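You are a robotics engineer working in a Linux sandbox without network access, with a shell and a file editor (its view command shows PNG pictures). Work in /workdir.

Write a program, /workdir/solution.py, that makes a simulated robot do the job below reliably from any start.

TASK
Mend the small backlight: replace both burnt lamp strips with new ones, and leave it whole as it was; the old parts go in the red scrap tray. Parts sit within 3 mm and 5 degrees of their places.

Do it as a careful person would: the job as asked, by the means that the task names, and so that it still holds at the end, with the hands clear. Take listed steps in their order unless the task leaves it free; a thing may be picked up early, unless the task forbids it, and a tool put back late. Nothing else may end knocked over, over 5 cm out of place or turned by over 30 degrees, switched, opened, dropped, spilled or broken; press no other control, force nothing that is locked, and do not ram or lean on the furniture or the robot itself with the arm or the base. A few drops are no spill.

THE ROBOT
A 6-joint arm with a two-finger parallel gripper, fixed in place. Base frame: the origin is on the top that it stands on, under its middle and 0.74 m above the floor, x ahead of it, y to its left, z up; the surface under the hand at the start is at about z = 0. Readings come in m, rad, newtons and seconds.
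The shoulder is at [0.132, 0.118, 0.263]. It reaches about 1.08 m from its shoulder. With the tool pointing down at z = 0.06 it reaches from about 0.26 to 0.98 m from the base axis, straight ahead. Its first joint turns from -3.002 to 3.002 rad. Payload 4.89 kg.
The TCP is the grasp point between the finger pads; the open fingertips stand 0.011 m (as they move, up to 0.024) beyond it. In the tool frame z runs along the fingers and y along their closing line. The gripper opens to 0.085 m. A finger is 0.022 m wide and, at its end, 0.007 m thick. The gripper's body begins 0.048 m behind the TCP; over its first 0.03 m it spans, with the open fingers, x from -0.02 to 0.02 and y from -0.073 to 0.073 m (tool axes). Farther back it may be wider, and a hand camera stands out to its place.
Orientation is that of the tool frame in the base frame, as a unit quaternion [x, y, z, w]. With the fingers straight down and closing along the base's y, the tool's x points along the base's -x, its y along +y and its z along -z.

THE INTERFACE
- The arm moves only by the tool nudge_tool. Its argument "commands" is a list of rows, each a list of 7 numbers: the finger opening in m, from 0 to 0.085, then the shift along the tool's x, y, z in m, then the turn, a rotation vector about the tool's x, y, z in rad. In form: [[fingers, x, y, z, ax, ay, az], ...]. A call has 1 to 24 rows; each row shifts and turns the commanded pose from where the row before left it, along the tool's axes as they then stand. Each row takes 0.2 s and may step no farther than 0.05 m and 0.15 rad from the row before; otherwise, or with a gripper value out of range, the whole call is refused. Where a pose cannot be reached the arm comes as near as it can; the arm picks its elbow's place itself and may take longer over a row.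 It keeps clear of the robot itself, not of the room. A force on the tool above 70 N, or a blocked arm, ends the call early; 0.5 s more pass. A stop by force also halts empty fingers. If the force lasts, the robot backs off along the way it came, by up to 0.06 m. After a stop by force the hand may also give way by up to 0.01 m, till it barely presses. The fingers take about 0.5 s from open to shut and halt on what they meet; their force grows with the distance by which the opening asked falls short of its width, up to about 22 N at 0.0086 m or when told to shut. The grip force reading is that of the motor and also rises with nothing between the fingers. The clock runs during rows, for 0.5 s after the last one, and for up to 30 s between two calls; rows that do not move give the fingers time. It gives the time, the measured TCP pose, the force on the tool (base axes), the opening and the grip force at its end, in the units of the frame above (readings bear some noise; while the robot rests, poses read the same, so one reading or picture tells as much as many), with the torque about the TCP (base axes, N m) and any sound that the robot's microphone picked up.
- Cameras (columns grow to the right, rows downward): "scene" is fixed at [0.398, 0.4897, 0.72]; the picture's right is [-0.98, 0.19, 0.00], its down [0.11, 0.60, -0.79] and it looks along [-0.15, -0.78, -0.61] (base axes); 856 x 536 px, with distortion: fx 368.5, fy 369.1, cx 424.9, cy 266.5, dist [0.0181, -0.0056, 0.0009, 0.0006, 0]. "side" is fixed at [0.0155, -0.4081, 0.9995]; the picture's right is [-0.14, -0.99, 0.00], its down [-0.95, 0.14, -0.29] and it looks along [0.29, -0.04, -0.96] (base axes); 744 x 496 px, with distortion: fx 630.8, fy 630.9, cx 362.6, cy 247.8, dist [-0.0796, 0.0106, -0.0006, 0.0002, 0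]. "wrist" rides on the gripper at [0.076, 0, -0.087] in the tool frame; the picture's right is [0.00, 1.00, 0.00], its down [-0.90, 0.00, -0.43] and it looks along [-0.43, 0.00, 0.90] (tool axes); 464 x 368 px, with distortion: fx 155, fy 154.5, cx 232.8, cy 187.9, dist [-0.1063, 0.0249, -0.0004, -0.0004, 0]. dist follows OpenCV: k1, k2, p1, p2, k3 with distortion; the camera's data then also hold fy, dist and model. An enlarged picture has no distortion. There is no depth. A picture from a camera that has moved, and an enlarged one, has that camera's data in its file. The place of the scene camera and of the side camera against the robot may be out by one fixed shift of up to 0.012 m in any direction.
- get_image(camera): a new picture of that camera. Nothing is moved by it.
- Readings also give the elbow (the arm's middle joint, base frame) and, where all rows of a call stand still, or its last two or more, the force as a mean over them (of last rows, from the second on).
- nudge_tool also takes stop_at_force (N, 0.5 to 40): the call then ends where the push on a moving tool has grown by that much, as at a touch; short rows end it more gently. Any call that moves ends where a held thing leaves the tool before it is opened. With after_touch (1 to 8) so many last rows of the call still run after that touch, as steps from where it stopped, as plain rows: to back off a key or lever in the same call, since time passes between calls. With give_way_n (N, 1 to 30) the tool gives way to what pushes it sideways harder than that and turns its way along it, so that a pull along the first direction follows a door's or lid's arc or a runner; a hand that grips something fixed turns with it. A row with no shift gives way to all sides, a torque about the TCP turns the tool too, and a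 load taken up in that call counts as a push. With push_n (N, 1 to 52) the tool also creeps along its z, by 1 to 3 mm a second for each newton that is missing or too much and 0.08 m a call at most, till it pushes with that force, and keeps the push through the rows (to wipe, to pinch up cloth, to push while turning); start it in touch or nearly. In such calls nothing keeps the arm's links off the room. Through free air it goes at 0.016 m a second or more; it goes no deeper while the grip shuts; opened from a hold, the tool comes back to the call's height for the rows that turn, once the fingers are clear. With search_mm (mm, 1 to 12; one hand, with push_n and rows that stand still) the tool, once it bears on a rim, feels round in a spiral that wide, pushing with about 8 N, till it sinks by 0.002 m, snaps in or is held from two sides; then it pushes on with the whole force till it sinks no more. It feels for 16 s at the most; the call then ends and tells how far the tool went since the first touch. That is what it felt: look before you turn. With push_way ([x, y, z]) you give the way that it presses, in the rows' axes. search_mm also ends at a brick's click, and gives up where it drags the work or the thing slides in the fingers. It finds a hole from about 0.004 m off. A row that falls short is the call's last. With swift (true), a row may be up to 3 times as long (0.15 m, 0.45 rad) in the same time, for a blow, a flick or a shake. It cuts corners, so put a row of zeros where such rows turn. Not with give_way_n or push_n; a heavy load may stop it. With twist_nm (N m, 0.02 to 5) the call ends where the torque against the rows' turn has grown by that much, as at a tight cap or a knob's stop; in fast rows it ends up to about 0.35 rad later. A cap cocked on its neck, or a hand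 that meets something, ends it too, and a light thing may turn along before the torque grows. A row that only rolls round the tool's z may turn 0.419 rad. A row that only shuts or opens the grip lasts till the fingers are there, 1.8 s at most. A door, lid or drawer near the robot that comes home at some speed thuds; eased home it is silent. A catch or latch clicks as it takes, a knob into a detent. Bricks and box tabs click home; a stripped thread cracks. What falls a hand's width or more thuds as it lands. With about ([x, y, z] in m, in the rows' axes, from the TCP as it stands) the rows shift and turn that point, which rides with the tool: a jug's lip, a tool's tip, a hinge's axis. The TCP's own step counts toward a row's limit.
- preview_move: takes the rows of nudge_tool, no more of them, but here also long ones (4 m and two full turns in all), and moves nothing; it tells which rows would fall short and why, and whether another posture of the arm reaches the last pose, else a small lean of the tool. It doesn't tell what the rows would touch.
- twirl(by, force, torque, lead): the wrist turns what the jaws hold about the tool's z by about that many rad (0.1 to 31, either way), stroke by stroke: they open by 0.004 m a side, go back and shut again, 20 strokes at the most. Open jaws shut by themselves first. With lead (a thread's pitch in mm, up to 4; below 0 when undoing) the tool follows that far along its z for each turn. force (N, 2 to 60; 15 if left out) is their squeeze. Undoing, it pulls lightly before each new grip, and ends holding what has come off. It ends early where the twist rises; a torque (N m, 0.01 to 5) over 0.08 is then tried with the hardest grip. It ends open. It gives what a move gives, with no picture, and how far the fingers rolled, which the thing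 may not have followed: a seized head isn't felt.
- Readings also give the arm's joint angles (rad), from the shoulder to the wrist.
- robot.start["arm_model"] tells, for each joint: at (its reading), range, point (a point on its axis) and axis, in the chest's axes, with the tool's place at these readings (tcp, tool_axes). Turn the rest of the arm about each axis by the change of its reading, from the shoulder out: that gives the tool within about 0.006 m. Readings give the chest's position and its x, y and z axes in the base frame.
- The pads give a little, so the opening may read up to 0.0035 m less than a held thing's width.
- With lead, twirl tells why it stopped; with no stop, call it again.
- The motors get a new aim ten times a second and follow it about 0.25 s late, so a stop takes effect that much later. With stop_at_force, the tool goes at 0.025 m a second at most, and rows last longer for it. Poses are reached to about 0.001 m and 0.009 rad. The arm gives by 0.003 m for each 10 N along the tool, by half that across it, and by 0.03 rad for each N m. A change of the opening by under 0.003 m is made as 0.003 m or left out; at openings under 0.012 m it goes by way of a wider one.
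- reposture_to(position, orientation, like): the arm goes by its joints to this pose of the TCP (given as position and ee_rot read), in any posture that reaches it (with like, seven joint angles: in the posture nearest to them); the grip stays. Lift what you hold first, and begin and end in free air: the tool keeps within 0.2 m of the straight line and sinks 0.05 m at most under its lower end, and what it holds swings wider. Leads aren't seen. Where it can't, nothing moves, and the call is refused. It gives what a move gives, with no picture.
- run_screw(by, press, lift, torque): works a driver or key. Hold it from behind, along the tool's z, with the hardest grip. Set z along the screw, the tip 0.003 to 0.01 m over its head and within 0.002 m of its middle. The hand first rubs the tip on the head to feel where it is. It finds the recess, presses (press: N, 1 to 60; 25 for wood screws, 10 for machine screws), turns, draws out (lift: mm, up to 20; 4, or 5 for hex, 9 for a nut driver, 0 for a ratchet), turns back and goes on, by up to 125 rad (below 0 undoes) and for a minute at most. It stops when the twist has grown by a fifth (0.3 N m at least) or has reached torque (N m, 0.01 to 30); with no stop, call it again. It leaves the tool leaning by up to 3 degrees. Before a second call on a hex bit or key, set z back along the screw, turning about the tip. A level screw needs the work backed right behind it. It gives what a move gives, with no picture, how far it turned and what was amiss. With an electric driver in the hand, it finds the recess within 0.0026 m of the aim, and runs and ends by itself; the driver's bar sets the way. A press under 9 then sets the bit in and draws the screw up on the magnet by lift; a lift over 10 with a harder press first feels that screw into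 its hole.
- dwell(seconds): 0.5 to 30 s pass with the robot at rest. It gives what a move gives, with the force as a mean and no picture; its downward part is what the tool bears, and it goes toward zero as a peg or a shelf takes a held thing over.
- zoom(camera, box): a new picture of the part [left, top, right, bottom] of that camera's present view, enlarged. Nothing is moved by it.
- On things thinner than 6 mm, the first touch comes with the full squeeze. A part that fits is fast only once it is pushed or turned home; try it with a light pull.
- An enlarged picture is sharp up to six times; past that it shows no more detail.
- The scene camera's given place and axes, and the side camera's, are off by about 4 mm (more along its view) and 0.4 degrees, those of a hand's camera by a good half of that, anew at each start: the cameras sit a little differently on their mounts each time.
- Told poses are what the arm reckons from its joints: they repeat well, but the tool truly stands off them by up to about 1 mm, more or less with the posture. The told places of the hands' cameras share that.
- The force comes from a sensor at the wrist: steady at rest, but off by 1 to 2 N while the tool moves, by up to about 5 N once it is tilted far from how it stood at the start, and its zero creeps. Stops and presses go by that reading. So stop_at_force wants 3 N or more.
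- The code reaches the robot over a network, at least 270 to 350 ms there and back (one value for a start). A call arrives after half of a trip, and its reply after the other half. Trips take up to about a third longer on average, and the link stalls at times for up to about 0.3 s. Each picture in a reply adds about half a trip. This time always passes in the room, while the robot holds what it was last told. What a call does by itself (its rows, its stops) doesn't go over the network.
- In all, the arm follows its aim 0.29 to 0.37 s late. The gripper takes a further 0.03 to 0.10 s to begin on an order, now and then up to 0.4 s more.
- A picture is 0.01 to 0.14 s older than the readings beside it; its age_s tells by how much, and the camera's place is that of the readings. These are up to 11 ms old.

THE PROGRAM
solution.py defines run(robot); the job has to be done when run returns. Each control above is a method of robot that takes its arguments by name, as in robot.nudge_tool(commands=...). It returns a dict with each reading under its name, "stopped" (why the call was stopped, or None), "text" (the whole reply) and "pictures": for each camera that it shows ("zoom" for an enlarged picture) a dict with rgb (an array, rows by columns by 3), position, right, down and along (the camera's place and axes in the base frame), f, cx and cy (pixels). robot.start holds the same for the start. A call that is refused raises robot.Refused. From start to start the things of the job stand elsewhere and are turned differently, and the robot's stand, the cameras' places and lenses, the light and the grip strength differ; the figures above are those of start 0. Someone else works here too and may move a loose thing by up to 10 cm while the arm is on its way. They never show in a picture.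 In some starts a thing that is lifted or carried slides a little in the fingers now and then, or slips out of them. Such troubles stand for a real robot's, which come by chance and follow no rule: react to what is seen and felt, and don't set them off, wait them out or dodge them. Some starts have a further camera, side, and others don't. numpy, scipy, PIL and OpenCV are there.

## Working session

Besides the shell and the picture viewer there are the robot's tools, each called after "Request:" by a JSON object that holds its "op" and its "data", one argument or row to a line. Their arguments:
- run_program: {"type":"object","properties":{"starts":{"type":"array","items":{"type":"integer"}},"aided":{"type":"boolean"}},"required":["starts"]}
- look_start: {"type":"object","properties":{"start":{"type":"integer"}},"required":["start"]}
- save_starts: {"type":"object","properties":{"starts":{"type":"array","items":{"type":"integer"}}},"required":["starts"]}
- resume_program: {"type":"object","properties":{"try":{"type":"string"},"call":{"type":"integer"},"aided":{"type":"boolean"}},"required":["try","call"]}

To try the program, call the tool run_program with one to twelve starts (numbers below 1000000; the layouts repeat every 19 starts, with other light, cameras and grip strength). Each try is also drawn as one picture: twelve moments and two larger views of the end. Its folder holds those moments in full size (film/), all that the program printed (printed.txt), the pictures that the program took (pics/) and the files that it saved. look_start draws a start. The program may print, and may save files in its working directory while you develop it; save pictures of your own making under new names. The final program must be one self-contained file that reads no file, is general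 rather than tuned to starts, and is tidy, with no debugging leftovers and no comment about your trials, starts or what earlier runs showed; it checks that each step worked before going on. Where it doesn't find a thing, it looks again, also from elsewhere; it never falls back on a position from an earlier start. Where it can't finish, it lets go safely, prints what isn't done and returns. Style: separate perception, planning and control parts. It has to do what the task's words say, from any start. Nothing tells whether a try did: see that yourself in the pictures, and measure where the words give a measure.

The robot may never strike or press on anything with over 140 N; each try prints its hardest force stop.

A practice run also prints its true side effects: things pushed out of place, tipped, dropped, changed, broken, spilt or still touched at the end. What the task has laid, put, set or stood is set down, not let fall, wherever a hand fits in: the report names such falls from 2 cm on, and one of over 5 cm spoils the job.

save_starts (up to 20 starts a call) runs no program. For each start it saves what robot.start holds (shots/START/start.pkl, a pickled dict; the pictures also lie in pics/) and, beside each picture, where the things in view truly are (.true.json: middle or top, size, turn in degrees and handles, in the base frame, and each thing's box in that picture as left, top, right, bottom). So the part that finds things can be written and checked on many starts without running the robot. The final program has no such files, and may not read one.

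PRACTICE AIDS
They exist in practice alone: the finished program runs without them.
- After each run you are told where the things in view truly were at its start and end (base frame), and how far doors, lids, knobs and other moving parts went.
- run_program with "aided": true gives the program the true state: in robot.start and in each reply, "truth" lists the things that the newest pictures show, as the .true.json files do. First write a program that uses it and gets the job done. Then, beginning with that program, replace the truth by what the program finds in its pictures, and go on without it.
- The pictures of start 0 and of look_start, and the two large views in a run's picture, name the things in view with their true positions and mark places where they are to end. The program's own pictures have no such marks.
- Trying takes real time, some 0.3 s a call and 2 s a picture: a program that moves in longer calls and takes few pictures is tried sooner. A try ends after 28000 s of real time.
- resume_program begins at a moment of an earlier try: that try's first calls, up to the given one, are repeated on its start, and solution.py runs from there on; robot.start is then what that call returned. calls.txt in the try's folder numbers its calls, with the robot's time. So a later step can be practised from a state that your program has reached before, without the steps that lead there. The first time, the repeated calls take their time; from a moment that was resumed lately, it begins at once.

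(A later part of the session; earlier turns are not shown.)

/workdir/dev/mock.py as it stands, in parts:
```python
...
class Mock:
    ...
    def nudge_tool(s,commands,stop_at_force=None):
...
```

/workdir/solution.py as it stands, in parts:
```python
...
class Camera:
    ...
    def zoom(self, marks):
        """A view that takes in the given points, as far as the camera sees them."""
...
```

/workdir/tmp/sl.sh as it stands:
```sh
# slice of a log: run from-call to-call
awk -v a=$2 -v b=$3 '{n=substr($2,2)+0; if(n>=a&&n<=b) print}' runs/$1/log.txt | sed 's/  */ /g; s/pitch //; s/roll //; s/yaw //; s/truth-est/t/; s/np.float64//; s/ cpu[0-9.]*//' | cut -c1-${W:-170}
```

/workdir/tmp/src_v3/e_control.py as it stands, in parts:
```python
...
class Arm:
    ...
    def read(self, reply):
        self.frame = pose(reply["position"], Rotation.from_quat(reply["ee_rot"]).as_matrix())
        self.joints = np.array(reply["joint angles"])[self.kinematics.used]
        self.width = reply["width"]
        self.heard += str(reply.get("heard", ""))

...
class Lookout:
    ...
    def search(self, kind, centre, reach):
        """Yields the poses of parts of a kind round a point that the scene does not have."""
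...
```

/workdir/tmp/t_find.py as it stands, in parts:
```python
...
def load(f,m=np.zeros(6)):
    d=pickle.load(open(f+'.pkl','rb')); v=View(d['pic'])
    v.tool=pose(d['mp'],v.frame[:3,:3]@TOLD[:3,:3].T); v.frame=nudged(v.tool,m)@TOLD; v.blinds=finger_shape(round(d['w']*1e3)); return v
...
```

```bash
cd /workdir && ls runs/017_start137 | head -30; sed -n 30,40p runs/017_start137/calls.txt | cut -c1-600; python3 - <<'E'
import pickle
s=pickle.load(open('shots/4/start.pkl','rb'))
m=s['arm_model']
for k,v in m.items(): print(k,v)
E
```

```text
calls.txt
film
film.png
fit000.pkl
fit001.pkl
fit002.pkl
fit003.pkl
fit004.pkl
fit005.pkl
fit006.pkl
log.txt
pics
printed.txt
solution.py
30 53.2 s preview_move
31 56.3 s nudge_tool
32 56.7 s zoom
33 58.3 s preview_move
34 62.6 s nudge_tool
35 63.0 s zoom
36 95.1 s nudge_tool
37 109.7 s nudge_tool
at [-0.61436, 0.04608, 0.0, 1.96332, 2.0094, 1.57045, -0.61366]
range [[-2.96706, 2.96706], [-1.65806, 1.95477], [0.0, 0.0], [0.03491, 2.86234], [-1.15192, 4.76475], [-2.96706, 2.96706], [-3.05433, 3.05433]]
point [[0.06, 0.0, 0.0], [0.1395, 0.1128, 0.0], [0.1395, 0.1128, 0.0], [0.08, -0.0056, 0.4246], [0.37, -0.2101, 0.2581], [0.4432, -0.1063, 0.2581], [0.525, -0.1639, 0.1581]]
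axis [[0.0, 0.0, 1.0], [0.5764, 0.8172, 0.0], [0.0, 0.0, 0.0], [0.5764, 0.8172, 0.0], [-0.5764, -0.8172, 0.0], [-0.8172, 0.5764, 0.0001], [0.0001, 0.0003, -1.0]]
slides [False, False, False, False, False, False, False]
tcp [0.525, -0.1639, 0.016]
tool_axes [[-1.0, 0.0007, -0.0001], [0.0007, 1.0, 0.0003], [0.0001, 0.0003, -1.0]]
```

```bash
cd /workdir && sh tmp/sl.sh 017_start96 300 345 | grep -v "preview" | cut -c1-190
```

```text
 366.3 #300 fit047 burnt strip n1 like 0.90 [287.0 -13.7 21.9 | -89.7 -2.0 -0.4] moved [0.1 0.2 2. ] [-0.5 -1.9 0.2] t [ 1.1 -0.5 -1.9]
 366.3 #300 leave
 366.3 #300 bring DONE burnt strip -> scrap tray real 571
 366.3 #300 transfer ('new strip', 'backlight', 1, None)
 366.3 #300 transfer ('new strip', 'backlight', 1, None)
 366.3 #302 transfer ('new strip', 'backlight', 96, ((1.46), 0.0032, '[-384.2 103.1 40.2 | -166.0 -44.7 0.3]'))
 374.9 #304 mv24 g14 f- [-354.9 100.5 85.6 | -161.9 -42.5 -2.3] F [ 0. -0.1 0.3] w13.9/0 
 376.7 #305 mv4 g14 f- [-383.6 105.8 80.1 | -166.4 -44.7 0.8] F [-0.4 -0.1 -0.1] w13.9/0 
 376.7 #307 fit048 new strip n1 like 0.98 [-394.7 99.9 12.1 | -75.9 -0.3 -179.3] moved [ 0.4 -0.1 0.5] [0.4 0.1 0.1] t [ 1.1 -0.3 -0.1]
 380.3 #308 mv3 g14 f6 [-384.7 103.1 49.6 | -166.0 -44.4 0.2] F [-0.1 1.4 -0.2] w13.9/0 
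 382.3 #309 mv5 g14 f6 [-383.7 102.8 40.1 | -166.0 -44.4 0.2] F [-0.3 0.2 -0.3] w13.9/0 
 383.8 #310 mv1 g0 f- [-383.8 102.9 40.1 | -166.3 -44.0 0.7] F [ 0.2 0.3 -0. ] w3.6/27 
 387.4 #311 mv7 g0 f38 [-383.9 103.0 97.4 | -166.3 -44.0 0.7] F [-0.5 0.4 0.2] w3.6/27 
 387.4 #311 take
 387.4 #312 placement [0.2 -0.4 26.8 | -90.0 -0.1 -105.0]
 392.7 #313 mv18 g0 f- [-24.0 -1.8 85.3 | -179.9 29.8 0.2] F [ 0.3 -1.1 -0.3] w3.6/27 
 392.7 #315 fit049 new strip n1 like 0.83 [-0.2 -2.7 67.8 | -90.4 0.0 -105.0] moved [ 0.9 -1. -0.3] [0.2 0.3 0.3] t [ 1.4 0.2 -0.3]
 392.7 #315 fit050 fixture78 n1 like 0.98 [0.5 0.1 -0.5 | 0.0 0.0 0.1] moved [ 0.2 0.5 -0.5] [ 0.1 0. -0. ] 
 396.8 #316 mv3 g0 f6 [-22.6 1.1 48.3 | -179.8 29.9 -0.2] F [ 0.7 -1.3 -0.4] w3.6/27 
 399.0 #317 mv8 g0 f6 [-22.5 1.2 43.5 | -179.8 30.1 -0.2] F [ 0.7 -1.2 0.2] w3.6/27 stopped in row 7: the force on the tool changed by as much as was aske
 400.3 #318 mv1 g0 f- [-22.6 1.2 43.6 | -179.8 30.1 -0.2] F [ 0.6 -1.1 0.2] w3.6/27 
 400.3 #318 lower (np.True_, '[-23.3 0.8 43.7 | -179.6 29.8 0.1]')
 401.8 #319 mv1 g14 f- [-22.6 1.2 43.6 | -179.8 30.1 -0.2] F [ 0.7 -1.1 0.2] w13.9/0 
 403.9 #320 mv5 g14 f- [-23.2 1.5 82.7 | -179.8 30.1 -0.2] F [ 0.1 -0.6 -0.7] w13.9/0 
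 403.9 #322 fit051 new strip n1 like 0.61 [-7.7 -0.1 31.0 | -88.7 0.7 -108.5] moved [ 0.1 -2.6 -9.2] [-3.5 -1.4 0.2] t [ 0.7 -8.4 -7.4]
 403.9 #322 leave
 403.9 #322 transfer ('new strip', 'backlight', 1, None)
 403.9 #322 transfer ('new strip', 'backlight', 1, None)
 403.9 #325 transfer ('new strip', 'backlight', 96, ((0.48), 0.022, '[9.3 0.1 44.1 | -178.5 -18.5 -0.7]'))
 410.5 #327 mv10 g30 f- [9.7 -0.4 83.1 | -178.6 -18.4 -0.7] F [-0. 1.3 -0.3] w30.0/0 
 410.5 #329 fit052 fixture90 n1 like 0.57 [0.1 0.1 -0.2 | -0.1 0.0 0.0] moved [-0.3 0. -0.2] [ 0. 0. -0.1] 
 410.5 #329 fit053 new strip n1 like 0.54 [-6.8 -0.2 31.5 | -89.5 0.8 -128.8] moved [ 0.2 -0.5 1.1] [-20.2 0.6 0.5] t [ 0.9 -7.8 -7.2]
 410.5 #329 take TROUBLE a new strip has been moved
 413.8 #330 mv4 g30 f- [9.6 -0.5 102.5 | -178.6 -18.4 -0.7] F [-0.5 1.1 -0.1] w30.0/0 
 413.8 #330 get_clear
 413.8 #330 transfer ('new strip', 'backlight', 1, None)
 413.8 #330 transfer ('new strip', 'backlight', 1, None)
 413.8 #332 transfer ('new strip', 'backlight', 96, ((1.02), 0.022, '[16.5 -0.1 41.4 | -178.9 -38.8 -1.0]'))
 417.7 #334 mv6 g30 f- [16.0 -1.0 82.6 | -178.9 -38.8 -0.9] F [-0.3 0.9 -0.1] w30.0/0 
 417.7 #336 fit054 fixture90 n1 like 0.63 [0.1 0.1 -0.0 | -0.0 0.0 0.0] moved [-0. -0. -0.] [0. 0. 0.1] 
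 417.7 #336 fit055 new strip n1 like 0.28 [-5.7 -0.3 31.8 | -89.6 0.3 -134.3] moved [ 0.1 -0.9 0.8] [-5.6 0.4 -0.2] t [ 1. -6.8 -7.4]
 417.7 #336 take TROUBLE a new strip is not where it was expected
 421.0 #337 mv4 g30 f- [15.9 -1.2 102.9 | -178.9 -38.8 -0.9] F [ 0.1 0.4 -0.5] w30.0/0 
 421.0 #337 get_clear
 425.9 #339 mv15 g85 f- [93.8 53.6 203.1 | -105.0 0.1 -0.2] F [ 0. -0.3 0. ] w85.2/0 
 425.9 #339 look_from
 425.9 #340 sightings ['[192.6 -121.6 20.0 | -168.0', '[149.6 3.5 20.0 | yaw -93.0', '[-195.7 132.0 20.0 | yaw -171.0', '[-54.7 4.3 20.0 | yaw -93.0', '[192.8 120.8 20.0 
 425.9 #341 fit056 new strip n96 like 0.28 [201.4 -123.9 9.8 | 12.0 -0.6 -135.6] moved [ 0.4 -0.3 -0.2] [ 0.4 -166.2 67.8] t [123.1 50.7 16.6]
 425.9 #342 fit057 new strip n96 like 0.27 [-177.0 126.6 32.3 | -173.0 3.5 153.7] moved [-21.7 15.5 22.3] [153.7 -1.5 -5.3] t [-126.7 -27.6 -5.5]
 425.9 #343 fit058 new strip n96 like 0.23 [201.0 125.0 10.2 | -11.5 -0.2 131.9] moved [1.1 0.3 0.2] [ 0.7 -164. -73.2] t [-123.1 50.1 16.2]
 425.9 #344 fit059 new strip n96 like 0.18 [97.7 -142.4 20.7 | 11.8 -0.1 -136.9] moved [-0.1 -3.7 10.7] [ -0.2 -167.2 66.1] t [141.7 -52.9 5.7]
```

```bash
cd /workdir && cat tmp/fitlib.py; cat tmp/refit.py; python3 tmp/fitlib.py 017_start96 51 53 55; grep sightings runs/017_start96/log.txt | tail -8 | sed 's/yaw //g; s/ 20.0 |//g' | cut -c1-260
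```

```text
import pickle,sys,glob,os
exec(''.join(open(f).read() for f in sorted(glob.glob('/workdir/src/[a-e]_*.py'))))
np.set_printoptions(precision=1,suppress=True,linewidth=200)
KINDS={k.name:k for k in (NEW_STRIP,BURNT_STRIP,PEG)}
def mk(so): return None if so is None else Shape([Solid(*s) for s in so])
def loadfit(run,k):
    d=pickle.load(open(f'/workdir/runs/{run}/fit{k:03d}.pkl' if not run.startswith('/') else f'{run}/fit{k:03d}.pkl','rb'))
    d['shape']=KINDS[d['name']].shape if d['name'] in KINDS else mk(d['shape']); V=[]
    for pic,frame,bl in d['views']:
        pic=dict(pic); pic['rgb']=cv2.imdecode(pic['rgb'],1); v=View(pic); v.rgb=pic['rgb']; v.frame=frame; v.blinds=mk(bl); V.append(v)
    d['views']=V; return d
def draw(shape,frame,v,scale=1,tag=''):
    im=cv2.resize(v.rgb[:,:,::-1].copy(),None,fx=scale,fy=scale,interpolation=cv2.INTER_CUBIC)
    e=find_edges(shape,frame,v,.0007); ok=e.matched()
    for p,o in zip(v.project(carry(frame,e.points)),ok):
        cv2.circle(im,tuple(((p+.5)*scale*16-8).astype(int)),16,(0,255,0) if o else (0,0,255),-1,cv2.LINE_AA,4)
    cv2.putText(im,tag,(4,16),0,0.5,(0,255,255),1); return cv2.resize(im,(464,374)) if im.shape[:2]!=(374,464) else im
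def sheet(ims,cols=4):
    ims=ims+[ims[0]*0]*(-len(ims)%cols); cv2.imwrite('/workdir/tmp/m.png',np.vstack([np.hstack(ims[i:i+cols]) for i in range(0,len(ims),cols)]))
if __name__=='__main__':
    ims=[]
    for a in sys.argv[1:]:
        if 'start' in a or '/' in a: run=a; continue
        k,*w=a.split(':'); d=loadfit(run,int(k))
        for i,v in enumerate(d['views']):
            if not w or str(i) in w: ims.append(draw(d['shape'],d['frame'],v,tag=f"{run[-7:]} {k}:{i} {d['score']:.2f}"))
    sheet(ims)
import sys; sys.path.insert(0,'/workdir/tmp')
from fitlib import *
ims=[]
for a in sys.argv[1:]:
    if 'start' in a: run=a; continue
    k,*w=a.split(':'); d=loadfit(run,int(k))
    s,f=best_fit(d['shape'],d['guesses'],d['views'],d['prior'],*d['reaches'])
    c=carry(f,(0,0,.007 if d['name']=='peg' else .002)); near=[np.array(x['centre'])-c for x in d['truth'] if 'centre' in x and x['name'].split()[-1]==d['name'].split()[-1]]
    dd=departure(d['guesses'][0],f)
    print(run,k,d['name'],len(d['guesses']),f"{d['score']:.2f} -> {s:.2f}",dd[:3]*1e3,dd[3:]/DEG,min(near,key=np.linalg.norm)*1e3 if near else '')
    for i,v in enumerate(d['views']):
        if not w or str(i) in w: ims.append(draw(d['shape'],f,v,tag=f"{run[-7:]} {k}:{i} {s:.2f}"))
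sheet(ims)
 425.9 #340 sightings ['[192.6 -121.6 -168.0', '[149.6 3.5 -93.0', '[-195.7 132.0 -171.0', '[-54.7 4.3 -93.0', '[192.8 120.8 168.0', '[-161.3 4.1 -96.0'] cpu0.1
 436.4 #347 sightings ['[-48.9 1.8 90.0', '[151.6 3.4 -93.0', '[192.6 -121.6 -168.0', '[-152.9 3.5 -93.0', '[71.3 -147.2 -168.0', '[-199.7 131.4 -171.0'] cpu0.1
 446.4 #354 sightings ['[-50.9 1.8 90.0', '[-199.9 -131.5 171.0', '[-83.4 -150.1 171.0', '[-206.7 123.0 -168.0', '[149.7 5.5 -93.0', '[-154.8 5.6 -93.0'] cpu0.1
 456.6 #361 sightings ['[-206.5 -121.2 168.0', '[192.6 -121.6 -168.0', '[-190.6 141.5 -174.0', '[-85.2 -147.1 168.0', '[149.6 3.5 -93.0', '[71.3 -147.2 -168.0'] cpu0.1
 468.4 #368 sightings ['[157.3 189.6 180.0', '[-54.6 6.3 -93.0', '[265.2 200.6 -171.0', '[107.4 299.7 90.0', '[-154.9 1.9 90.0', '[151.2 85.6 90.0'] cpu0.3
 505.1 #385 sightings ['[-48.9 -0.2 90.0', '[165.3 191.6 180.0', '[227.2 19.6 90.0', '[278.5 290.9 -177.0', '[265.5 198.6 -171.0', '[153.1 -0.4 90.0'] cpu0.3
 533.6 #399 sightings ['[165.3 187.6 180.0', '[-50.9 1.8 90.0', '[274.5 194.0 -174.0', '[151.1 1.6 90.0', '[227.2 27.6 90.0', '[-152.9 1.9 90.0'] cpu0.3
 569.1 #416 sightings ['[165.3 191.6 180.0', '[273.9 200.0 -174.0', '[153.1 -0.4 90.0', '[-52.9 0.2 -93.0', '[-154.7 7.6 -93.0', '[49.1 -0.3 90.0'] cpu0.3
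```

View /workdir/tmp/m.png

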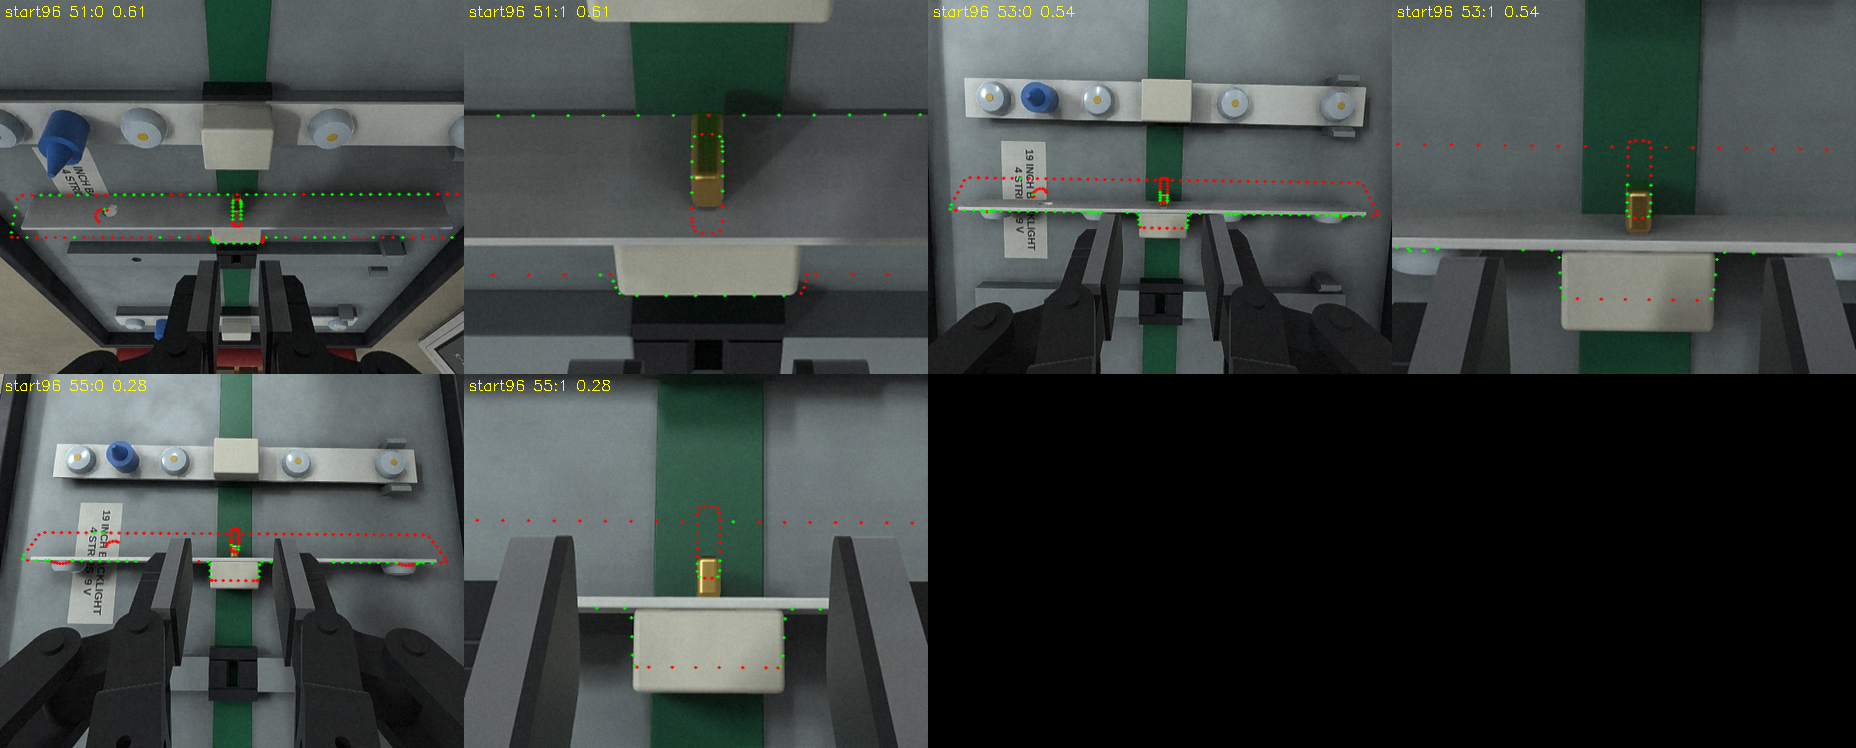

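```bash
cd /workdir && sh tmp/sl.sh 017_start110 190 226 | grep -v "preview\|look_from" | cut -c1-170; cat tmp/pegtest.py
```

```text
 300.7 #191 fit043 fixture90 n1 like 0.92 [-0.1 -0.4 0.1 | 0.0 0.0 -0.1] moved [-0.2 -0.2 0.1] [-0.1 0. 0. ] 
 300.7 #191 fit044 new strip n1 like 0.90 [49.9 0.1 23.5 | -90.0 -0.5 0.1] moved [-0.5 0. 0.5] [ 0.1 -0.4 0. ] t [ 0.8 -0.6 -0.5]
 300.7 #191 leave
 300.7 #191 bring DONE new strip -> backlight real 448
 300.7 #193 transfer ('peg', 'backlight', 24, ((0.25), 0.013000000000000001, '[-269.0 -109.7 47.4 | -120.1 -15.0 0.0]'))
 307.2 #195 mv15 g21 f- [-268.8 -109.6 82.4 | -119.9 -15.0 0.2] F [ 0.4 -0.3 1.1] w20.7/0 
 307.2 #197 fit045 fixture7 n1 like 0.94 [-300.1 -111.7 0.4 | -0.1 -0.0 0.0] moved [0.1 0.1 0.4] [ 0. -0. 0.] 
 307.2 #197 fit046 peg n1 like 0.83 [-270.3 -112.0 20.7 | -120.1 0.0 0.1] moved [ 0.2 -0. 0.3] [ 0. 0. -0.] t [ 0.9 -0.8 -0.7]
 310.6 #198 mv3 g21 f6 [-269.9 -109.6 57.8 | -120.4 -15.1 0.2] F [ 1. -0.4 0.9] w20.7/0 
 312.6 #199 mv5 g21 f6 [-269.0 -109.8 47.7 | -120.5 -14.8 -0.0] F [0.7 0.2 1.1] w20.7/0 
 314.2 #200 mv1 g0 f- [-269.1 -109.8 47.7 | -120.0 -14.7 0.0] F [ 0.9 -0.1 1.1] w12.9/44 
 317.2 #201 mv6 g0 f38 [-268.4 -110.2 92.4 | -120.0 -14.7 0.0] F [ 0.6 -0.1 0.4] w12.9/44 
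 317.2 #201 take
 317.2 #202 placement [49.9 -56.4 23.1 | -120.0 -0.1 0.0]
 321.4 #203 mv14 g0 f- [51.3 -55.4 90.2 | -120.0 -15.2 -0.2] F [ 1.1 -0.8 0.5] w12.9/44 
 321.4 #205 fit047 peg n1 like 0.80 [50.0 -57.5 62.4 | -120.1 -0.1 -0.2] moved [-0.2 0. -0.8] [0. 0. 0.] t [ 0.5 -0.5 0.6]
 321.4 #205 fit048 fixture90 n1 like 0.94 [-0.0 -0.2 0.2 | 0.0 -0.0 -0.0] moved [0.1 0.2 0.2] [-0. -0. 0.] 
 324.9 #206 mv3 g0 f6 [50.7 -53.0 65.0 | -120.0 -15.2 -0.2] F [0.4 0.2 0.5] w12.9/44 
 326.3 #207 mv2 g0 f6 [51.0 -54.2 60.8 | -120.1 -15.0 0.3] F [ 0.7 -0.2 1.3] w12.9/44 
 328.8 #208 mv12 g0 f10 [51.1 -53.2 55.4 | -120.1 -15.1 0.2] F [1. 0. 0.8] w12.9/44 stopped in row 8: the force on the tool changed by as much as was aske
 330.1 #209 mv1 g0 f- [51.2 -53.4 55.6 | -120.0 -14.9 -0.1] F [3. 1.3 1. ] w12.9/43 
 330.1 #209 lower (np.False_, '[51.2 -54.1 51.0 | -120.0 -15.1 0.0]')
 332.8 #210 mv5 g0 f38 [51.0 -54.5 93.3 | -120.1 -15.0 0.3] F [ 1.1 -0.7 -0.1] w12.9/43 
 332.8 #211 placement [50.0 -56.2 23.2 | -120.0 -0.0 0.0]
 335.0 #212 mv4 g0 f- [51.2 -53.8 91.9 | -120.0 -15.1 -0.2] F [ 1. -0.2 0.1] w12.9/44 
 335.0 #214 fit049 peg n1 like 0.83 [50.5 -55.8 63.6 | -120.1 -0.1 -0.2] moved [-0.3 0.5 -0.4] [ 0. -0.1 0. ] t [0.8 0. 1.4]
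 335.0 #214 fit050 fixture90 n1 like 0.93 [0.1 -0.3 0.5 | -0.0 0.0 -0.1] moved [ 0.1 -0.1 0.5] [-0.1 0. -0. ] 
 338.5 #215 mv3 g0 f6 [50.7 -54.3 65.3 | -120.1 -15.2 0.3] F [ 1.1 -0.6 0.5] w12.9/44 
 339.9 #216 mv2 g0 f6 [50.6 -54.5 61.7 | -120.0 -14.6 0.1] F [ 0.5 -0.6 0.8] w12.9/44 
 342.8 #217 mv12 g0 f10 [51.1 -53.6 52.0 | -120.0 -14.5 0.1] F [ 1.7 -1.8 -3.8] w12.9/44 stopped in row 10: the force on the tool changed by as much as was ask
 345.4 #218 mv8 g0 f22 [51.4 -53.6 49.9 | -120.0 -14.9 -0.3] F [2.9 1.6 9. ] w12.9/43 snap 
 346.6 #219 mv1 g0 f- [51.4 -53.7 50.6 | -120.0 -14.8 -0.3] F [ 3.4 -3.1 -5.4] w12.9/44 
 346.6 #219 lower (np.True_, '[50.7 -54.3 51.8 | -120.0 -15.0 -0.0]')
 348.5 #220 mv1 g21 f- [51.4 -53.7 50.8 | -120.0 -14.8 -0.3] F [ 0.1 -0.4 0.5] w21.6/0 
 350.5 #221 mv5 g21 f- [50.8 -54.5 84.2 | -120.0 -15.3 -0.2] F [ 1.2 -0.5 0.2] w21.6/0 
 350.5 #223 fit051 fixture94 n1 like 0.92 [0.0 -0.3 0.2 | 0.0 0.0 -0.1] moved [-0.1 0. 0.2] [-0.1 0. 0. ] 
 350.5 #223 fit052 peg n1 like 0.63 [50.3 -56.0 22.9 | -120.0 -0.0 -0.1] moved [-0.3 0.1 -0.4] [-0.1 0. 0. ] t [ 0.9 -0.2 0.1]
 350.5 #223 leave
 350.5 #223 bring DONE peg -> backlight real 529
 357.0 #225 mv14 g85 f- [268.8 22.4 126.3 | -45.0 0.1 0.0] F [ 0.3 -0.1 0. ] w84.9/0 
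import sys,re; sys.path.insert(0,'/workdir/tmp')
from fitlib import *
from multiprocessing import Pool
jobs=[]
for run in sorted(glob.glob('/workdir/runs/015_*')):
    L=open(run+'/log.txt').read().split('\n'); held=False
    for l in L:
        m=re.search(r' mv\d+ g(\d+)',l)
        if m: held=m.group(1)=='0'
        m=re.search(r'fit(\d+)  peg n1 ',l)
        if m and held: jobs.append((os.path.basename(run),int(m.group(1))))
def one(j):
    d=loadfit(*j); g=d['guesses'][0]; V=d['views']; sh=PEG.shape
    pic=V[0].pic if hasattr(V[0],'pic') else None
    cam=V[0].frame; R=np.column_stack([[0,1,0],[-.9,0,-.43],[-.43,0,.9]]); tool=cam@inverse(pose([.076,0,-.087],Rotation.from_matrix(R).as_matrix()))
    s,f=best_fit(sh,[g],V,d['prior'],(5,4,3,2))
    pin=lambda F: carry(F,(0,0,-.008))
    out=f"{j[0][4:]} {j[1]} lean {np.degrees(np.arcsin((inverse(tool)@g)[0,2])):.0f} nominal {s:.2f}"
    s2,f2=best_fit(sh,[tool@sl@inverse(tool)@g for sl in SLIDES],V,d['prior']/10,(5,4,3,2))
    out+=f" | slides {s2:.2f} d{(pin(f2)-pin(f))*1e3}"
    for x,z,a in ((0,-5,0),(3,-3,-15),(-4,-6,8)):
        w=tool@offset(x,0,z+18)@spin(Y,a*DEG)@offset(z=-18)@inverse(tool)@g
        s3,f3=best_fit(sh,[w],V,d['prior'],(5,4,3,2))
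        s4,f4=best_fit(sh,[tool@sl@inverse(tool)@w for sl in SLIDES],V,d['prior']/10,(5,4,3,2))
        use=f4 if s3<VERY_LIKE and s4>s3+.1 else f3; e=(pin(use)-pin(f))*1e3
        out+=f" | {s3:.2f}/{s4:.2f} e{np.hypot(*e[:2]):.1f},{e[2]:.1f}"
    return out
with Pool(2) as p:
    for o in p.imap(one,jobs[::2]+[('015_start20',45)]): print(o)
```

```bash
cd /workdir && cat > tmp/lowers.py <<'E'
import re,glob,sys,os
for run in sorted(sum((glob.glob(f'/workdir/runs/{a}_*') for a in sys.argv[1:]),[])):
    L=open(run+'/log.txt').read().split('\n'); out=[]; kind=''; t=''
    for i,l in enumerate(L):
        m=re.search(r'fit\d+  (peg|new strip|burnt strip) .*truth-est (\[.*\])',l)
        if m: kind,t=m.group(1),m.group(2)
        m=re.search(r'#(\d+) +lower \((\S+), .\[(\S+) (\S+) (\S+) \| yaw (\S+) pitch (\S+)',l)
        if m and 'False' in m.group(2):
            p=re.search(r'\[(\S+) (\S+) (\S+) \|',L[i-1]); 
            print(os.path.basename(run),m.group(1),kind,'at',m.group(3),m.group(4),'lean',m.group(7),'high %.1f'%(float(p.group(3))-float(m.group(5))),'xy %.1f %.1f'%(float(p.group(1))-float(m.group(3)),float(p.group(2))-float(m.group(4))),'t',re.sub(' +',' ',t))
E
python3 tmp/lowers.py 013 014 015 016 017
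```

```text
013_start11 161 peg at -268.5 -109.9 lean -15.2 high 6.3 xy -0.4 -0.2 t [ 0.9 -0.7 -0.1]
013_start11 170 peg at -269.2 -110.2 lean -15.5 high 6.7 xy 0.4 0.0 t [ 0.3 0.6 -0.1]
013_start11 323 peg at 50.3 -53.6 lean -15.2 high 2.8 xy 0.0 0.8 t [ 0.9 0.8 -0.1]
013_start11 358 peg at 49.8 -56.7 lean -0.3 high 2.6 xy -0.2 0.4 t [0.8 0.6 0.5]
013_start11 393 peg at 50.0 -55.5 lean -0.4 high 3.8 xy -0.3 0.2 t [ 0.7 0.7 -0.2]
013_start11 428 peg at 50.0 -57.2 lean -0.5 high 2.6 xy -0.3 0.6 t [0.1 0.7 0.3]
013_start11 463 peg at 50.1 -55.8 lean -0.1 high 2.6 xy 0.1 0.1 t [0.1 0.9 0.2]
013_start11 498 peg at 50.1 -55.6 lean -0.2 high 2.4 xy -0.1 0.5 t [0.2 0.7 0.3]
013_start11 533 peg at 50.2 -55.9 lean -0.3 high 3.9 xy 0.1 0.5 t [1.2 0.3 0.1]
013_start11 568 peg at 50.5 -56.1 lean -0.3 high 3.2 xy -0.1 0.5 t [0.5 0.1 0.5]
013_start11 603 peg at 50.3 -56.2 lean -0.2 high 3.9 xy 0.3 0.5 t [ 1. 0.9 -0.4]
013_start11 638 peg at 50.5 -55.9 lean -0.3 high 2.5 xy 0.0 0.1 t [ 1.3 0.7 -0.1]
013_start6 229 new strip at 46.9 0.2 lean 1.6 high 1.2 xy 0.2 0.4 t [-0.2 2.9 0.6]
013_start6 238 new strip at 47.8 0.6 lean 1.4 high 0.3 xy 0.4 0.6 t [-0.4 2.5 0.2]
013_start6 247 new strip at 47.9 0.9 lean 1.1 high 0.2 xy 0.2 0.6 t [-0.9 2.5 0.3]
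015_start22 119 peg at -146.8 -52.9 lean -30.0 high 6.8 xy 0.5 0.3 t [ 0.2 -0.6 -0.1]
015_start22 128 peg at -146.9 -52.7 lean -30.2 high 4.4 xy 0.7 0.2 t [-0.4 -0.7 0.3]
015_start25 216 new strip at 50.4 -1.1 lean -0.8 high 4.4 xy 0.2 0.1 t [-0.4 -0.3 -0.6]
015_start30 119 peg at -148.4 -54.4 lean -15.2 high 4.7 xy 0.0 0.3 t [-1.1 -0.3 0.5]
015_start32 235 peg at 50.2 -54.0 lean -15.3 high 7.1 xy 0.3 0.4 t [1.2 1. 1.4]
016_start42 107 peg at -291.8 -118.8 lean 45.2 high 7.5 xy -0.6 0.9 t [5.3 1.8 0.3]
016_start42 116 peg at -291.9 -119.1 lean 45.4 high 7.4 xy -0.1 -0.8 t [ 5.3 2.2 -0.1]
016_start42 125 peg at -293.1 -119.0 lean 45.6 high 7.3 xy -0.1 0.2 t [5.4 2.6 0.8]
016_start42 134 peg at -291.4 -119.2 lean 45.8 high 7.3 xy -0.2 0.1 t [4.9 2.3 0.6]
016_start42 143 peg at -292.2 -120.2 lean 45.9 high 7.8 xy -0.5 0.0 t [4.7 2. 0.1]
016_start42 152 peg at -292.4 -118.3 lean 46.0 high 7.1 xy -0.1 0.3 t [5.5 2.4 0.3]
016_start42 161 peg at -171.7 -56.8 lean 46.3 high 7.9 xy -0.5 -0.3 t [ 0.7 0.9 -2.1]
016_start42 310 peg at -128.8 -57.4 lean 45.1 high 8.0 xy 0.7 0.3 t [-1.6 0.8 0.5]
016_start42 319 peg at -128.9 -57.4 lean 45.2 high 8.2 xy 0.6 0.5 t [-1.8 0.8 1.1]
016_start42 541 peg at -150.8 -80.3 lean 44.9 high 7.3 xy -0.7 -0.3 t [1.4 5.4 0.9]
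016_start42 550 peg at -151.0 -80.1 lean 45.0 high 7.1 xy -0.4 -0.1 t [2. 5.8 1.1]
016_start42 559 peg at -128.9 -57.3 lean 45.2 high 7.1 xy -0.3 0.5 t [-5.4 1.1 1.9]
016_start42 568 peg at -126.8 -57.3 lean 45.4 high 7.1 xy -0.2 -0.2 t [-4.4 1.1 1.4]
016_start42 577 peg at -128.2 -58.3 lean 45.5 high 7.2 xy 0.3 0.2 t [-4.2 1.8 1.7]
016_start42 586 peg at -128.8 -56.2 lean 45.7 high 7.3 xy 0.0 0.0 t [-4.3 1.9 1.3]
016_start42 595 peg at -309.1 -119.1 lean 45.9 high 7.9 xy -0.5 -0.1 t [-3. 2.5 1.3]
016_start42 604 peg at -250.1 -118.6 lean 45.9 high 8.0 xy -0.2 -0.1 t [-3.3 2.5 0.8]
016_start42 613 peg at -251.1 -118.5 lean 45.9 high 8.1 xy -0.3 0.2 t [-2.8 2.8 1.4]
016_start42 622 peg at -249.4 -118.7 lean 46.0 high 8.6 xy -0.1 0.3 t [-3.1 1.9 1. ]
016_start42 631 peg at -249.8 -119.7 lean 46.0 high 8.2 xy 0.0 -0.1 t [-3.1 2.6 1.1]
016_start42 640 peg at -249.9 -117.7 lean 46.0 high 8.1 xy -0.4 0.6 t [-3.1 2.6 1.1]
016_start42 649 peg at -128.9 -57.1 lean 46.1 high 7.3 xy 0.5 0.0 t [-3.6 1.5 0.9]
016_start42 658 peg at -128.8 -57.2 lean 46.3 high 7.5 xy 0.1 -0.3 t [-3.2 1.6 1.1]
016_start42 700 peg at -149.6 -56.1 lean -0.2 high 4.9 xy -0.2 0.0 t [1.3 1.3 0.5]
016_start42 709 peg at -149.9 -56.0 lean -0.5 high 4.2 xy -0.5 0.3 t [1.6 1.6 0.6]
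016_start42 749 peg at 49.2 -55.9 lean 0.3 high 8.6 xy -0.2 0.5 t [ 1.3 0.3 -0.5]
016_start42 758 peg at 49.5 -55.7 lean 1.0 high 4.6 xy 0.0 -0.2 t [ 1.9 0.2 -0.2]
016_start42 767 peg at 48.0 -55.7 lean 1.1 high 7.8 xy -0.3 0.6 t [ 1.6 -0.1 -0.1]
016_start42 776 peg at 50.1 -55.6 lean 1.1 high 8.7 xy -0.3 -0.2 t [ 1. 0.2 -0.6]
016_start42 785 peg at 49.2 -56.9 lean 1.3 high 4.1 xy -0.1 0.5 t [ 1.4 0.6 -0.5]
016_start42 794 peg at 49.1 -54.7 lean 0.7 high 7.9 xy -0.4 0.8 t [ 1.3 0.4 -0.3]
016_start56 87 peg at -255.7 -120.1 lean 30.0 high 6.9 xy 0.5 0.1 t [-1.2 -2.5 2.2]
016_start56 96 peg at -255.6 -120.1 lean 30.1 high 6.8 xy 0.4 -0.4 t [-1.4 -2.1 1.7]
016_start56 105 peg at -255.5 -119.1 lean 30.1 high 7.3 xy 0.8 0.0 t [-0.7 -2.3 1.8]
016_start56 114 peg at -255.6 -121.1 lean 30.2 high 6.5 xy 0.2 0.2 t [-0.5 -2.7 1.4]
016_start56 123 peg at -256.4 -120.1 lean 30.2 high 6.9 xy 0.9 -0.4 t [-1.1 -2.2 1.9]
016_start56 132 peg at -254.3 -120.2 lean 30.3 high 6.9 xy 0.2 -0.2 t [-0.7 -2.6 1.7]
016_start56 141 peg at -255.5 -120.3 lean 30.3 high 6.9 xy 0.1 0.1 t [-0.5 -3.1 1.2]
016_start56 150 peg at -255.4 -120.3 lean 30.3 high 7.0 xy -0.5 -0.5 t [-0.7 -2.5 1.3]
016_start56 159 peg at -255.2 -119.3 lean 30.4 high 6.8 xy 0.4 0.2 t [-1. -3.1 2.2]
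016_start56 168 peg at -255.2 -121.4 lean 30.3 high 6.6 xy -0.5 -0.4 t [-1.2 -3.3 2.3]
016_start56 177 peg at -256.2 -120.3 lean 30.4 high 6.8 xy 0.3 -0.4 t [-0.8 -3.2 1.7]
016_start56 186 peg at -253.9 -120.4 lean 30.5 high 6.6 xy 0.6 0.2 t [-1.5 -2.9 1.5]
016_start56 195 peg at -133.5 -60.1 lean 30.7 high 6.9 xy 0.2 0.0 t [ 0.3 -2.8 2.1]
016_start56 204 peg at -133.6 -60.0 lean 30.8 high 6.9 xy -0.6 -0.8 t [-0.3 -3.2 1.3]
016_start56 213 peg at -133.2 -59.2 lean 30.9 high 7.0 xy 0.5 -0.9 t [-0.1 -3.5 1.5]
016_start56 225 peg at -150.1 -37.4 lean 30.9 high 6.0 xy 0.5 -0.1 t [3.1 0.6 0.8]
016_start56 234 peg at -151.1 -35.9 lean 30.8 high 5.9 xy -0.1 -0.2 t [3.6 0.7 1.7]
017_start108 219 peg at 51.7 -54.2 lean -15.2 high 4.9 xy -0.2 0.1 t [ 0. -0.5 -0. ]
017_start110 209 peg at 51.2 -54.1 lean -15.1 high 4.6 xy 0.0 0.7 t [ 0.5 -0.5 0.6]
017_start114 210 peg at 50.9 -54.4 lean -15.0 high 4.2 xy -0.1 0.6 t [ 0.3 -0.8 0.7]
017_start129 209 peg at 52.1 -54.0 lean -14.4 high 7.9 xy 0.7 0.3 t [-1.2 -0.1 -0.3]
017_start151 96 new strip at -149.1 -0.1 lean -0.2 high 4.4 xy 0.1 0.6 t [ 0.7 -1.7 0.2]
017_start151 128 peg at -148.8 -54.4 lean -14.7 high 4.6 xy 0.4 0.4 t [-0.2 -0.7 0.6]
017_start175 53 peg at -270.9 -111.3 lean 0.1 high 6.5 xy -0.1 0.3 t [ 1.3 -1.5 0.2]
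017_start175 218 peg at 48.9 -55.9 lean -0.3 high 7.6 xy 0.4 0.5 t [ 0.3 -0.2 0.6]
017_start96 230 peg at -147.4 -47.5 lean -14.9 high 7.2 xy 0.2 0.0 t [0.3 0.2 0.2]
```

```bash
cd /workdir && cat > dev/e8.py <<'E'
import numpy as np
from scipy.spatial.transform import Rotation
np.set_printoptions(precision=1,suppress=True)
def run(robot):
    s=robot.start; R=Rotation.from_quat(s['ee_rot']).as_matrix(); p0=np.array(s['position'])
    down=(R.T@[0,0,-1]).tolist()
    def show(r):
        print((np.array(r['position'])-p0)*1e3, np.array(r['contact_force']), r['width'], r.get('heard'), r['stopped'], r['clock'])
        print({k:v for k,v in r.items() if k not in ('pictures','truth','text','position','ee_rot','joint angles','elbow','chest position','chest axes','contact_force','ft_torque','width','gripper_force','clock','stopped')})
        print([(np.array(t['centre'])*1e3).round(1).tolist() for t in r.get('truth',[]) if 'peg' in t['name']])
    show(s)
    r=robot.nudge_tool(commands=[[0,0,0,0,0,0,0]]*2,push_n=10,search_mm=5,push_way=down); show(r); print(r['text'][:700])
    r=robot.zoom(camera='wrist',box=[180,130,290,260]); 
    print([(np.array(t['centre'])*1e3).round(1).tolist() for t in r.get('truth',[]) if 'peg' in t['name']])
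E
cp dev/e8.py solution.py; sh tmp/sl.sh 016_start56 84 87 | cut -c1-150; sh tmp/sl.sh 017_start129 207 209 | cut -c1-150
```

```text
 126.9 #84 mv3 g0 f6 [-256.1 -120.3 56.9 | -30.1 30.0 -0.4] F [ 0.4 -0.3 -0.9] w12.8/22 
 128.2 #85 mv2 g0 f6 [-255.4 -119.9 53.9 | -29.8 29.8 0.1] F [ 0.5 -0.2 -0.8] w12.8/22 
 130.3 #86 mv12 g0 f10 [-255.2 -120.0 50.8 | -29.8 30.1 0.1] F [ 0.1 -0.2 -0.8] w12.8/22 stopped in row 6: the force on the tool changed by as much as
 131.5 #87 mv1 g0 f- [-255.2 -120.0 50.8 | -29.8 30.1 0.1] F [ 0.1 -0.5 -0.5] w12.8/22 
 131.5 #87 lower (np.False_, '[-255.7 -120.1 43.9 | -30.0 30.0 0.0]')
 323.8 #207 mv2 g0 f6 [52.8 -54.0 59.5 | -119.9 -14.5 -0.1] F [-0.8 0.2 0.9] w12.7/45 
 325.5 #208 mv12 g0 f10 [52.8 -53.8 57.7 | -119.9 -14.5 -0.1] F [-1.1 0.2 0.5] w12.7/45 stopped in row 4: the force on the tool changed by as much as 
 326.8 #209 mv1 g0 f- [52.8 -53.7 57.7 | -119.9 -14.5 -0.1] F [-0.8 0.2 0.5] w12.7/45 
 326.8 #209 lower (np.False_, '[52.1 -54.0 49.8 | -120.0 -14.4 -0.0]')
```

Request:
{"op": "resume_program", "data": {
  "try": "016_start56",
  "call": 87,
  "aided": true
}}

```text
start 56: the program ran to its end; ended at 142 s after 2 calls; force stops 0; side effects: backlight board is still touched; backlight peg1 is still touched; picture: runs/018_start56/film.png
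truly, at the start (base frame, m): white lamp strip middle [0.317, -0.19, 0.022], turned -90.0 degrees; spacer peg middle [0.236, -0.37, 0.03], turned -90.0 degrees; white lamp strip middle [0.292, -0.47, 0.025], turned -90.0 degrees; spacer peg middle [0.236, -0.47, 0.03], turned -90.0 degrees; white lamp strip middle [0.317, -0.25, 0.022], turned -90.0 degrees; spacer peg middle [0.236, -0.57, 0.03], turned -90.0 degrees; white lamp strip middle [0.292, -0.67, 0.025], turned -90.0 degrees; spacer peg middle [0.236, -0.67, 0.03], turned -90.0 degrees; burnt lamp strip middle [0.292, -0.37, 0.025], turned -90.0 degrees; burnt lamp strip middle [0.292, -0.57, 0.025], turned -90.0 degrees; scrap tray top [0.292, -0.825, 0.012], turned -90.0 degrees; backlight pan middle [0.292, -0.52, 0.017], turned -90.0 degrees; grey job board middle [0.292, -0.525, 0.01], turned -90.0 degrees
truly, at the end (base frame, m): white lamp strip middle [0.317, -0.19, 0.022], turned -90.0 degrees; spacer peg middle [0.181, -0.249, 0.032], turned 64.0 degrees; white lamp strip middle [0.292, -0.47, 0.025], turned -90.0 degrees; spacer peg middle [0.236, -0.47, 0.03], turned -90.0 degrees; white lamp strip middle [0.317, -0.25, 0.022], turned -90.0 degrees; spacer peg middle [0.236, -0.57, 0.03], turned -90.0 degrees; white lamp strip middle [0.292, -0.67, 0.025], turned -90.0 degrees; spacer peg middle [0.236, -0.67, 0.03], turned -90.0 degrees; burnt lamp strip middle [0.292, -0.37, 0.025], turned -90.0 degrees; burnt lamp strip middle [0.292, -0.57, 0.025], turned -90.0 degrees; scrap tray top [0.292, -0.825, 0.012], turned -90.0 degrees; grey job board middle [0.292, -0.525, 0.01], turned -90.0 degrees; backlight pan middle [0.292, -0.52, 0.017], turned -90.0 degrees
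[0. 0. 0.] [ 0.2 -0.2 -0.5] 0.0128 None None 131.5
{'mean force': [0.14, -0.48, -0.54], "joints allow a turn about the tool's z of": [5.934, -0.175], 'arm_model': {'at': [-1.9703, 0.21729, 0.0, 1.76453, 1.98252, 1.5708, -1.97013], 'range': [[-2.96706, 2.96706], [-1.65806, 1.95477], [0.0, 0.0], [0.03491, 2.86234], [-1.15192, 4.76475], [-2.96706, 2.96706], [-3.05433, 3.05433]], 'point': [[0.06, 0.0, 0.0], [0.1871, -0.0537, 0.0], [0.1871, -0.0537, 0.0], [0.0308, -0.0871, 0.415], [-0.109, -0.4182, 0.2584], [0.008, -0.4676, 0.2584], [-0.0309, -0.5598, 0.1585]], 'axis': [[0.0, 0.0, 1.0], [0.9212, -0.389, 0.0], [0.0, 0.0, 0.0], [0.9212, -0.389, 0.0], [-0.9212, 0.389, 0.0], [0.389, 0.9212, -0.0006], [-0.0002, -0.0006, -1.0]], 'slides': [False, False, False, False, False, False, False], 'tcp': [-0.0309, -0.5598, 0.0164], 'tool_axes': [[-1.0, 0.0002, 0.0002], [0.0002, 1.0, -0.0006], [-0.0002, -0.0006, -1.0]]}}
[[179.0, -253.0, 35.0], [236.0, -470.0, 30.0], [236.0, -570.0, 30.0], [236.0, -670.0, 30.0]]
[ 2.6  3.3 -4.1] [-0.5 -0.5 -0.4] 0.0128 None stopped in row 2: it sank and bears again, or is held from two sides; the commanded pose is now the measured one 141.8
{'mean force': [0.22, -0.22, 6.6], "joints allow a turn about the tool's z of": [5.934, -0.175], 'the tool went since the first touch': [0.0028, 0.0033, -0.0042], 'stopped in row 2': 'it sank and bears again, or is held from two sides; the commanded pose is now the measured one'}
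[[181.0, -249.0, 32.0], [236.0, -470.0, 30.0], [236.0, -570.0, 30.0], [236.0, -670.0, 30.0]]
clock: 141.8
position: [0.1739, -0.2622, 0.0465]
ee_rot: [-0.476, 0.839, 0.132, 0.228]
contact_force: [-0.5, -0.5, -0.4]
mean force: [0.22, -0.22, 6.6]
ft_torque: [0.08, 0.03, 0.03]
width: 0.0128
gripper_force: 21.5
joint angles: [-1.799, 0.288, 0.0, 2.491, 2.265, 1.419, -2.873]
elbow: [0.039, -0.119, 0.671]
joints allow a turn about the tool's z of: [5.934, -0.175]
the tool went since the first touch: [0.0028, 0.0033, -0.0042]
chest position: [0.0001, 0.0001, 0.2632]
chest axes: [[1.0, 0.0, 0.0], [0.0, 1.0, 0.0], [0.0, 0.0, 1.0]]
stopped in row 2: it sank and bears again, or is held from two sides; the commanded pose is now the measured one
[[181.0, -249.0, 32.0], [236.0, -470.0, 30.0], [236.0, -570.0, 30.0], [236.0, -670.0, 30.0]]
```

Request:
{"op": "resume_program", "data": {
  "try": "017_start129",
  "call": 209,
  "aided": true
}}

```text
start 129: the program ran to its end; ended at 336 s after 2 calls; force stops 0; side effects: backlight peg3 is still touched; picture: runs/019_start129/film.png
truly, at the start (base frame, m): white lamp strip middle [0.398, -0.16, 0.018], turned 122.0 degrees; spacer peg middle [0.236, -0.37, 0.03], turned -90.0 degrees; white lamp strip middle [0.292, -0.47, 0.025], turned -90.0 degrees; spacer peg middle [0.236, -0.47, 0.03], turned -90.0 degrees; white lamp strip middle [0.317, -0.25, 0.022], turned -90.0 degrees; spacer peg middle [0.236, -0.57, 0.03], turned -90.0 degrees; white lamp strip middle [0.292, -0.67, 0.025], turned -90.0 degrees; spacer peg middle [0.236, -0.67, 0.03], turned -90.0 degrees; burnt lamp strip middle [0.292, -0.37, 0.025], turned -90.0 degrees; burnt lamp strip middle [0.292, -0.57, 0.025], turned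 -90.0 degrees; scrap tray top [0.292, -0.825, 0.012], turned -90.0 degrees; backlight pan middle [0.292, -0.52, 0.017], turned -90.0 degrees; leaflet middle [0.564, -0.507, 0.133], turned -87.0 degrees; grey job board middle [0.292, -0.525, 0.01], turned -90.0 degrees
truly, at the end (base frame, m): white lamp strip middle [0.292, -0.37, 0.025], turned -90.0 degrees; spacer peg middle [0.236, -0.37, 0.029], turned -121.0 degrees; white lamp strip middle [0.292, -0.47, 0.025], turned -90.0 degrees; spacer peg middle [0.236, -0.47, 0.03], turned -90.0 degrees; white lamp strip middle [0.292, -0.57, 0.025], turned -90.0 degrees; spacer peg middle [0.236, -0.571, 0.033], turned -122.0 degrees; white lamp strip middle [0.292, -0.67, 0.025], turned -90.0 degrees; spacer peg middle [0.236, -0.67, 0.03], turned -90.0 degrees; burnt lamp strip middle [0.306, -0.844, 0.022], turned -90.0 degrees; burnt lamp strip middle [0.28, -0.807, 0.022], turned -90.0 degrees; scrap tray top [0.292, -0.825, 0.012], turned -90.0 degrees; backlight pan middle [0.292, -0.52, 0.017], turned -90.0 degrees; grey job board middle [0.292, -0.525, 0.01], turned -90.0 degrees; red scrap tray middle [0.292, -0.825, 0.021], turned -90.0 degrees; leaflet middle [0.564, -0.507, 0.133], turned -87.0 degrees
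[0. 0. 0.] [-1.  -0.1  0.3] 0.0127 None None 326.8
{'mean force': [-0.83, 0.23, 0.46], "joints allow a turn about the tool's z of": [3.84, -2.094], 'arm_model': {'at': [-1.18682, 0.06981, 0.0, 2.00399, 2.0745, 1.57062, -1.187], 'range': [[-2.96706, 2.96706], [-1.65806, 1.95477], [0.0, 0.0], [0.03491, 2.86234], [-1.15192, 4.76475], [-2.96706, 2.96706], [-3.05433, 3.05433]], 'point': [[0.06, 0.0, 0.0], [0.1879, 0.0517, 0.0], [0.1879, 0.0517, 0.0], [0.0776, -0.0248, 0.424], [0.2063, -0.3433, 0.2351], [0.324, -0.2957, 0.2351], [0.3615, -0.3885, 0.1351]], 'axis': [[0.0, 0.0, 1.0], [0.9272, 0.3747, 0.0], [0.0, 0.0, 0.0], [0.9272, 0.3747, 0.0], [-0.9272, -0.3747, 0.0], [-0.3747, 0.9272, -0.0008], [0.0004, -0.0007, -1.0]], 'slides': [False, False, False, False, False, False, False], 'tcp': [0.3616, -0.3886, -0.0069], 'tool_axes': [[-1.0, -0.0002, -0.0004], [-0.0002, 1.0, -0.0007], [0.0004, -0.0007, -1.0]]}}
[[236.0, -370.0, 29.0], [236.0, -470.0, 30.0], [236.0, -571.0, 38.0], [236.0, -670.0, 30.0]]
[-0.3  0.  -5. ] [0.  1.1 1.6] 0.0127 None stopped in row 2: it sank and bears again, or is held from two sides; the commanded pose is now the measured one 335.8
{'mean force': [0.18, -0.22, 8.15], "joints allow a turn about the tool's z of": [3.84, -2.094], 'the tool went since the first touch': [-0.0006, -0.0002, -0.0034], 'stopped in row 2': 'it sank and bears again, or is held from two sides; the commanded pose is now the measured one'}
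[[236.0, -370.0, 29.0], [236.0, -470.0, 30.0], [236.0, -571.0, 33.0], [236.0, -670.0, 30.0]]
clock: 335.8
position: [0.2387, -0.5731, 0.0527]
ee_rot: [0.257, 0.959, 0.037, -0.112]
contact_force: [0.0, 1.1, 1.6]
mean force: [0.18, -0.22, 8.15]
ft_torque: [0.01, -0.13, 0.0]
width: 0.0127
gripper_force: 45.1
joint angles: [-1.422, 0.681, 0.0, 1.721, 2.243, 1.745, -0.885]
elbow: [0.107, -0.2642, 0.593]
joints allow a turn about the tool's z of: [3.84, -2.094]
the tool went since the first touch: [-0.0006, -0.0002, -0.0034]
chest position: [-0.0, 0.0001, 0.2629]
chest axes: [[1.0, -0.0001, 0.0], [0.0001, 1.0, 0.0], [0.0, 0.0, 1.0]]
stopped in row 2: it sank and bears again, or is held from two sides; the commanded pose is now the measured one
[[236.0, -370.0, 29.0], [236.0, -470.0, 30.0], [236.0, -571.0, 33.0], [236.0, -670.0, 30.0]]
```

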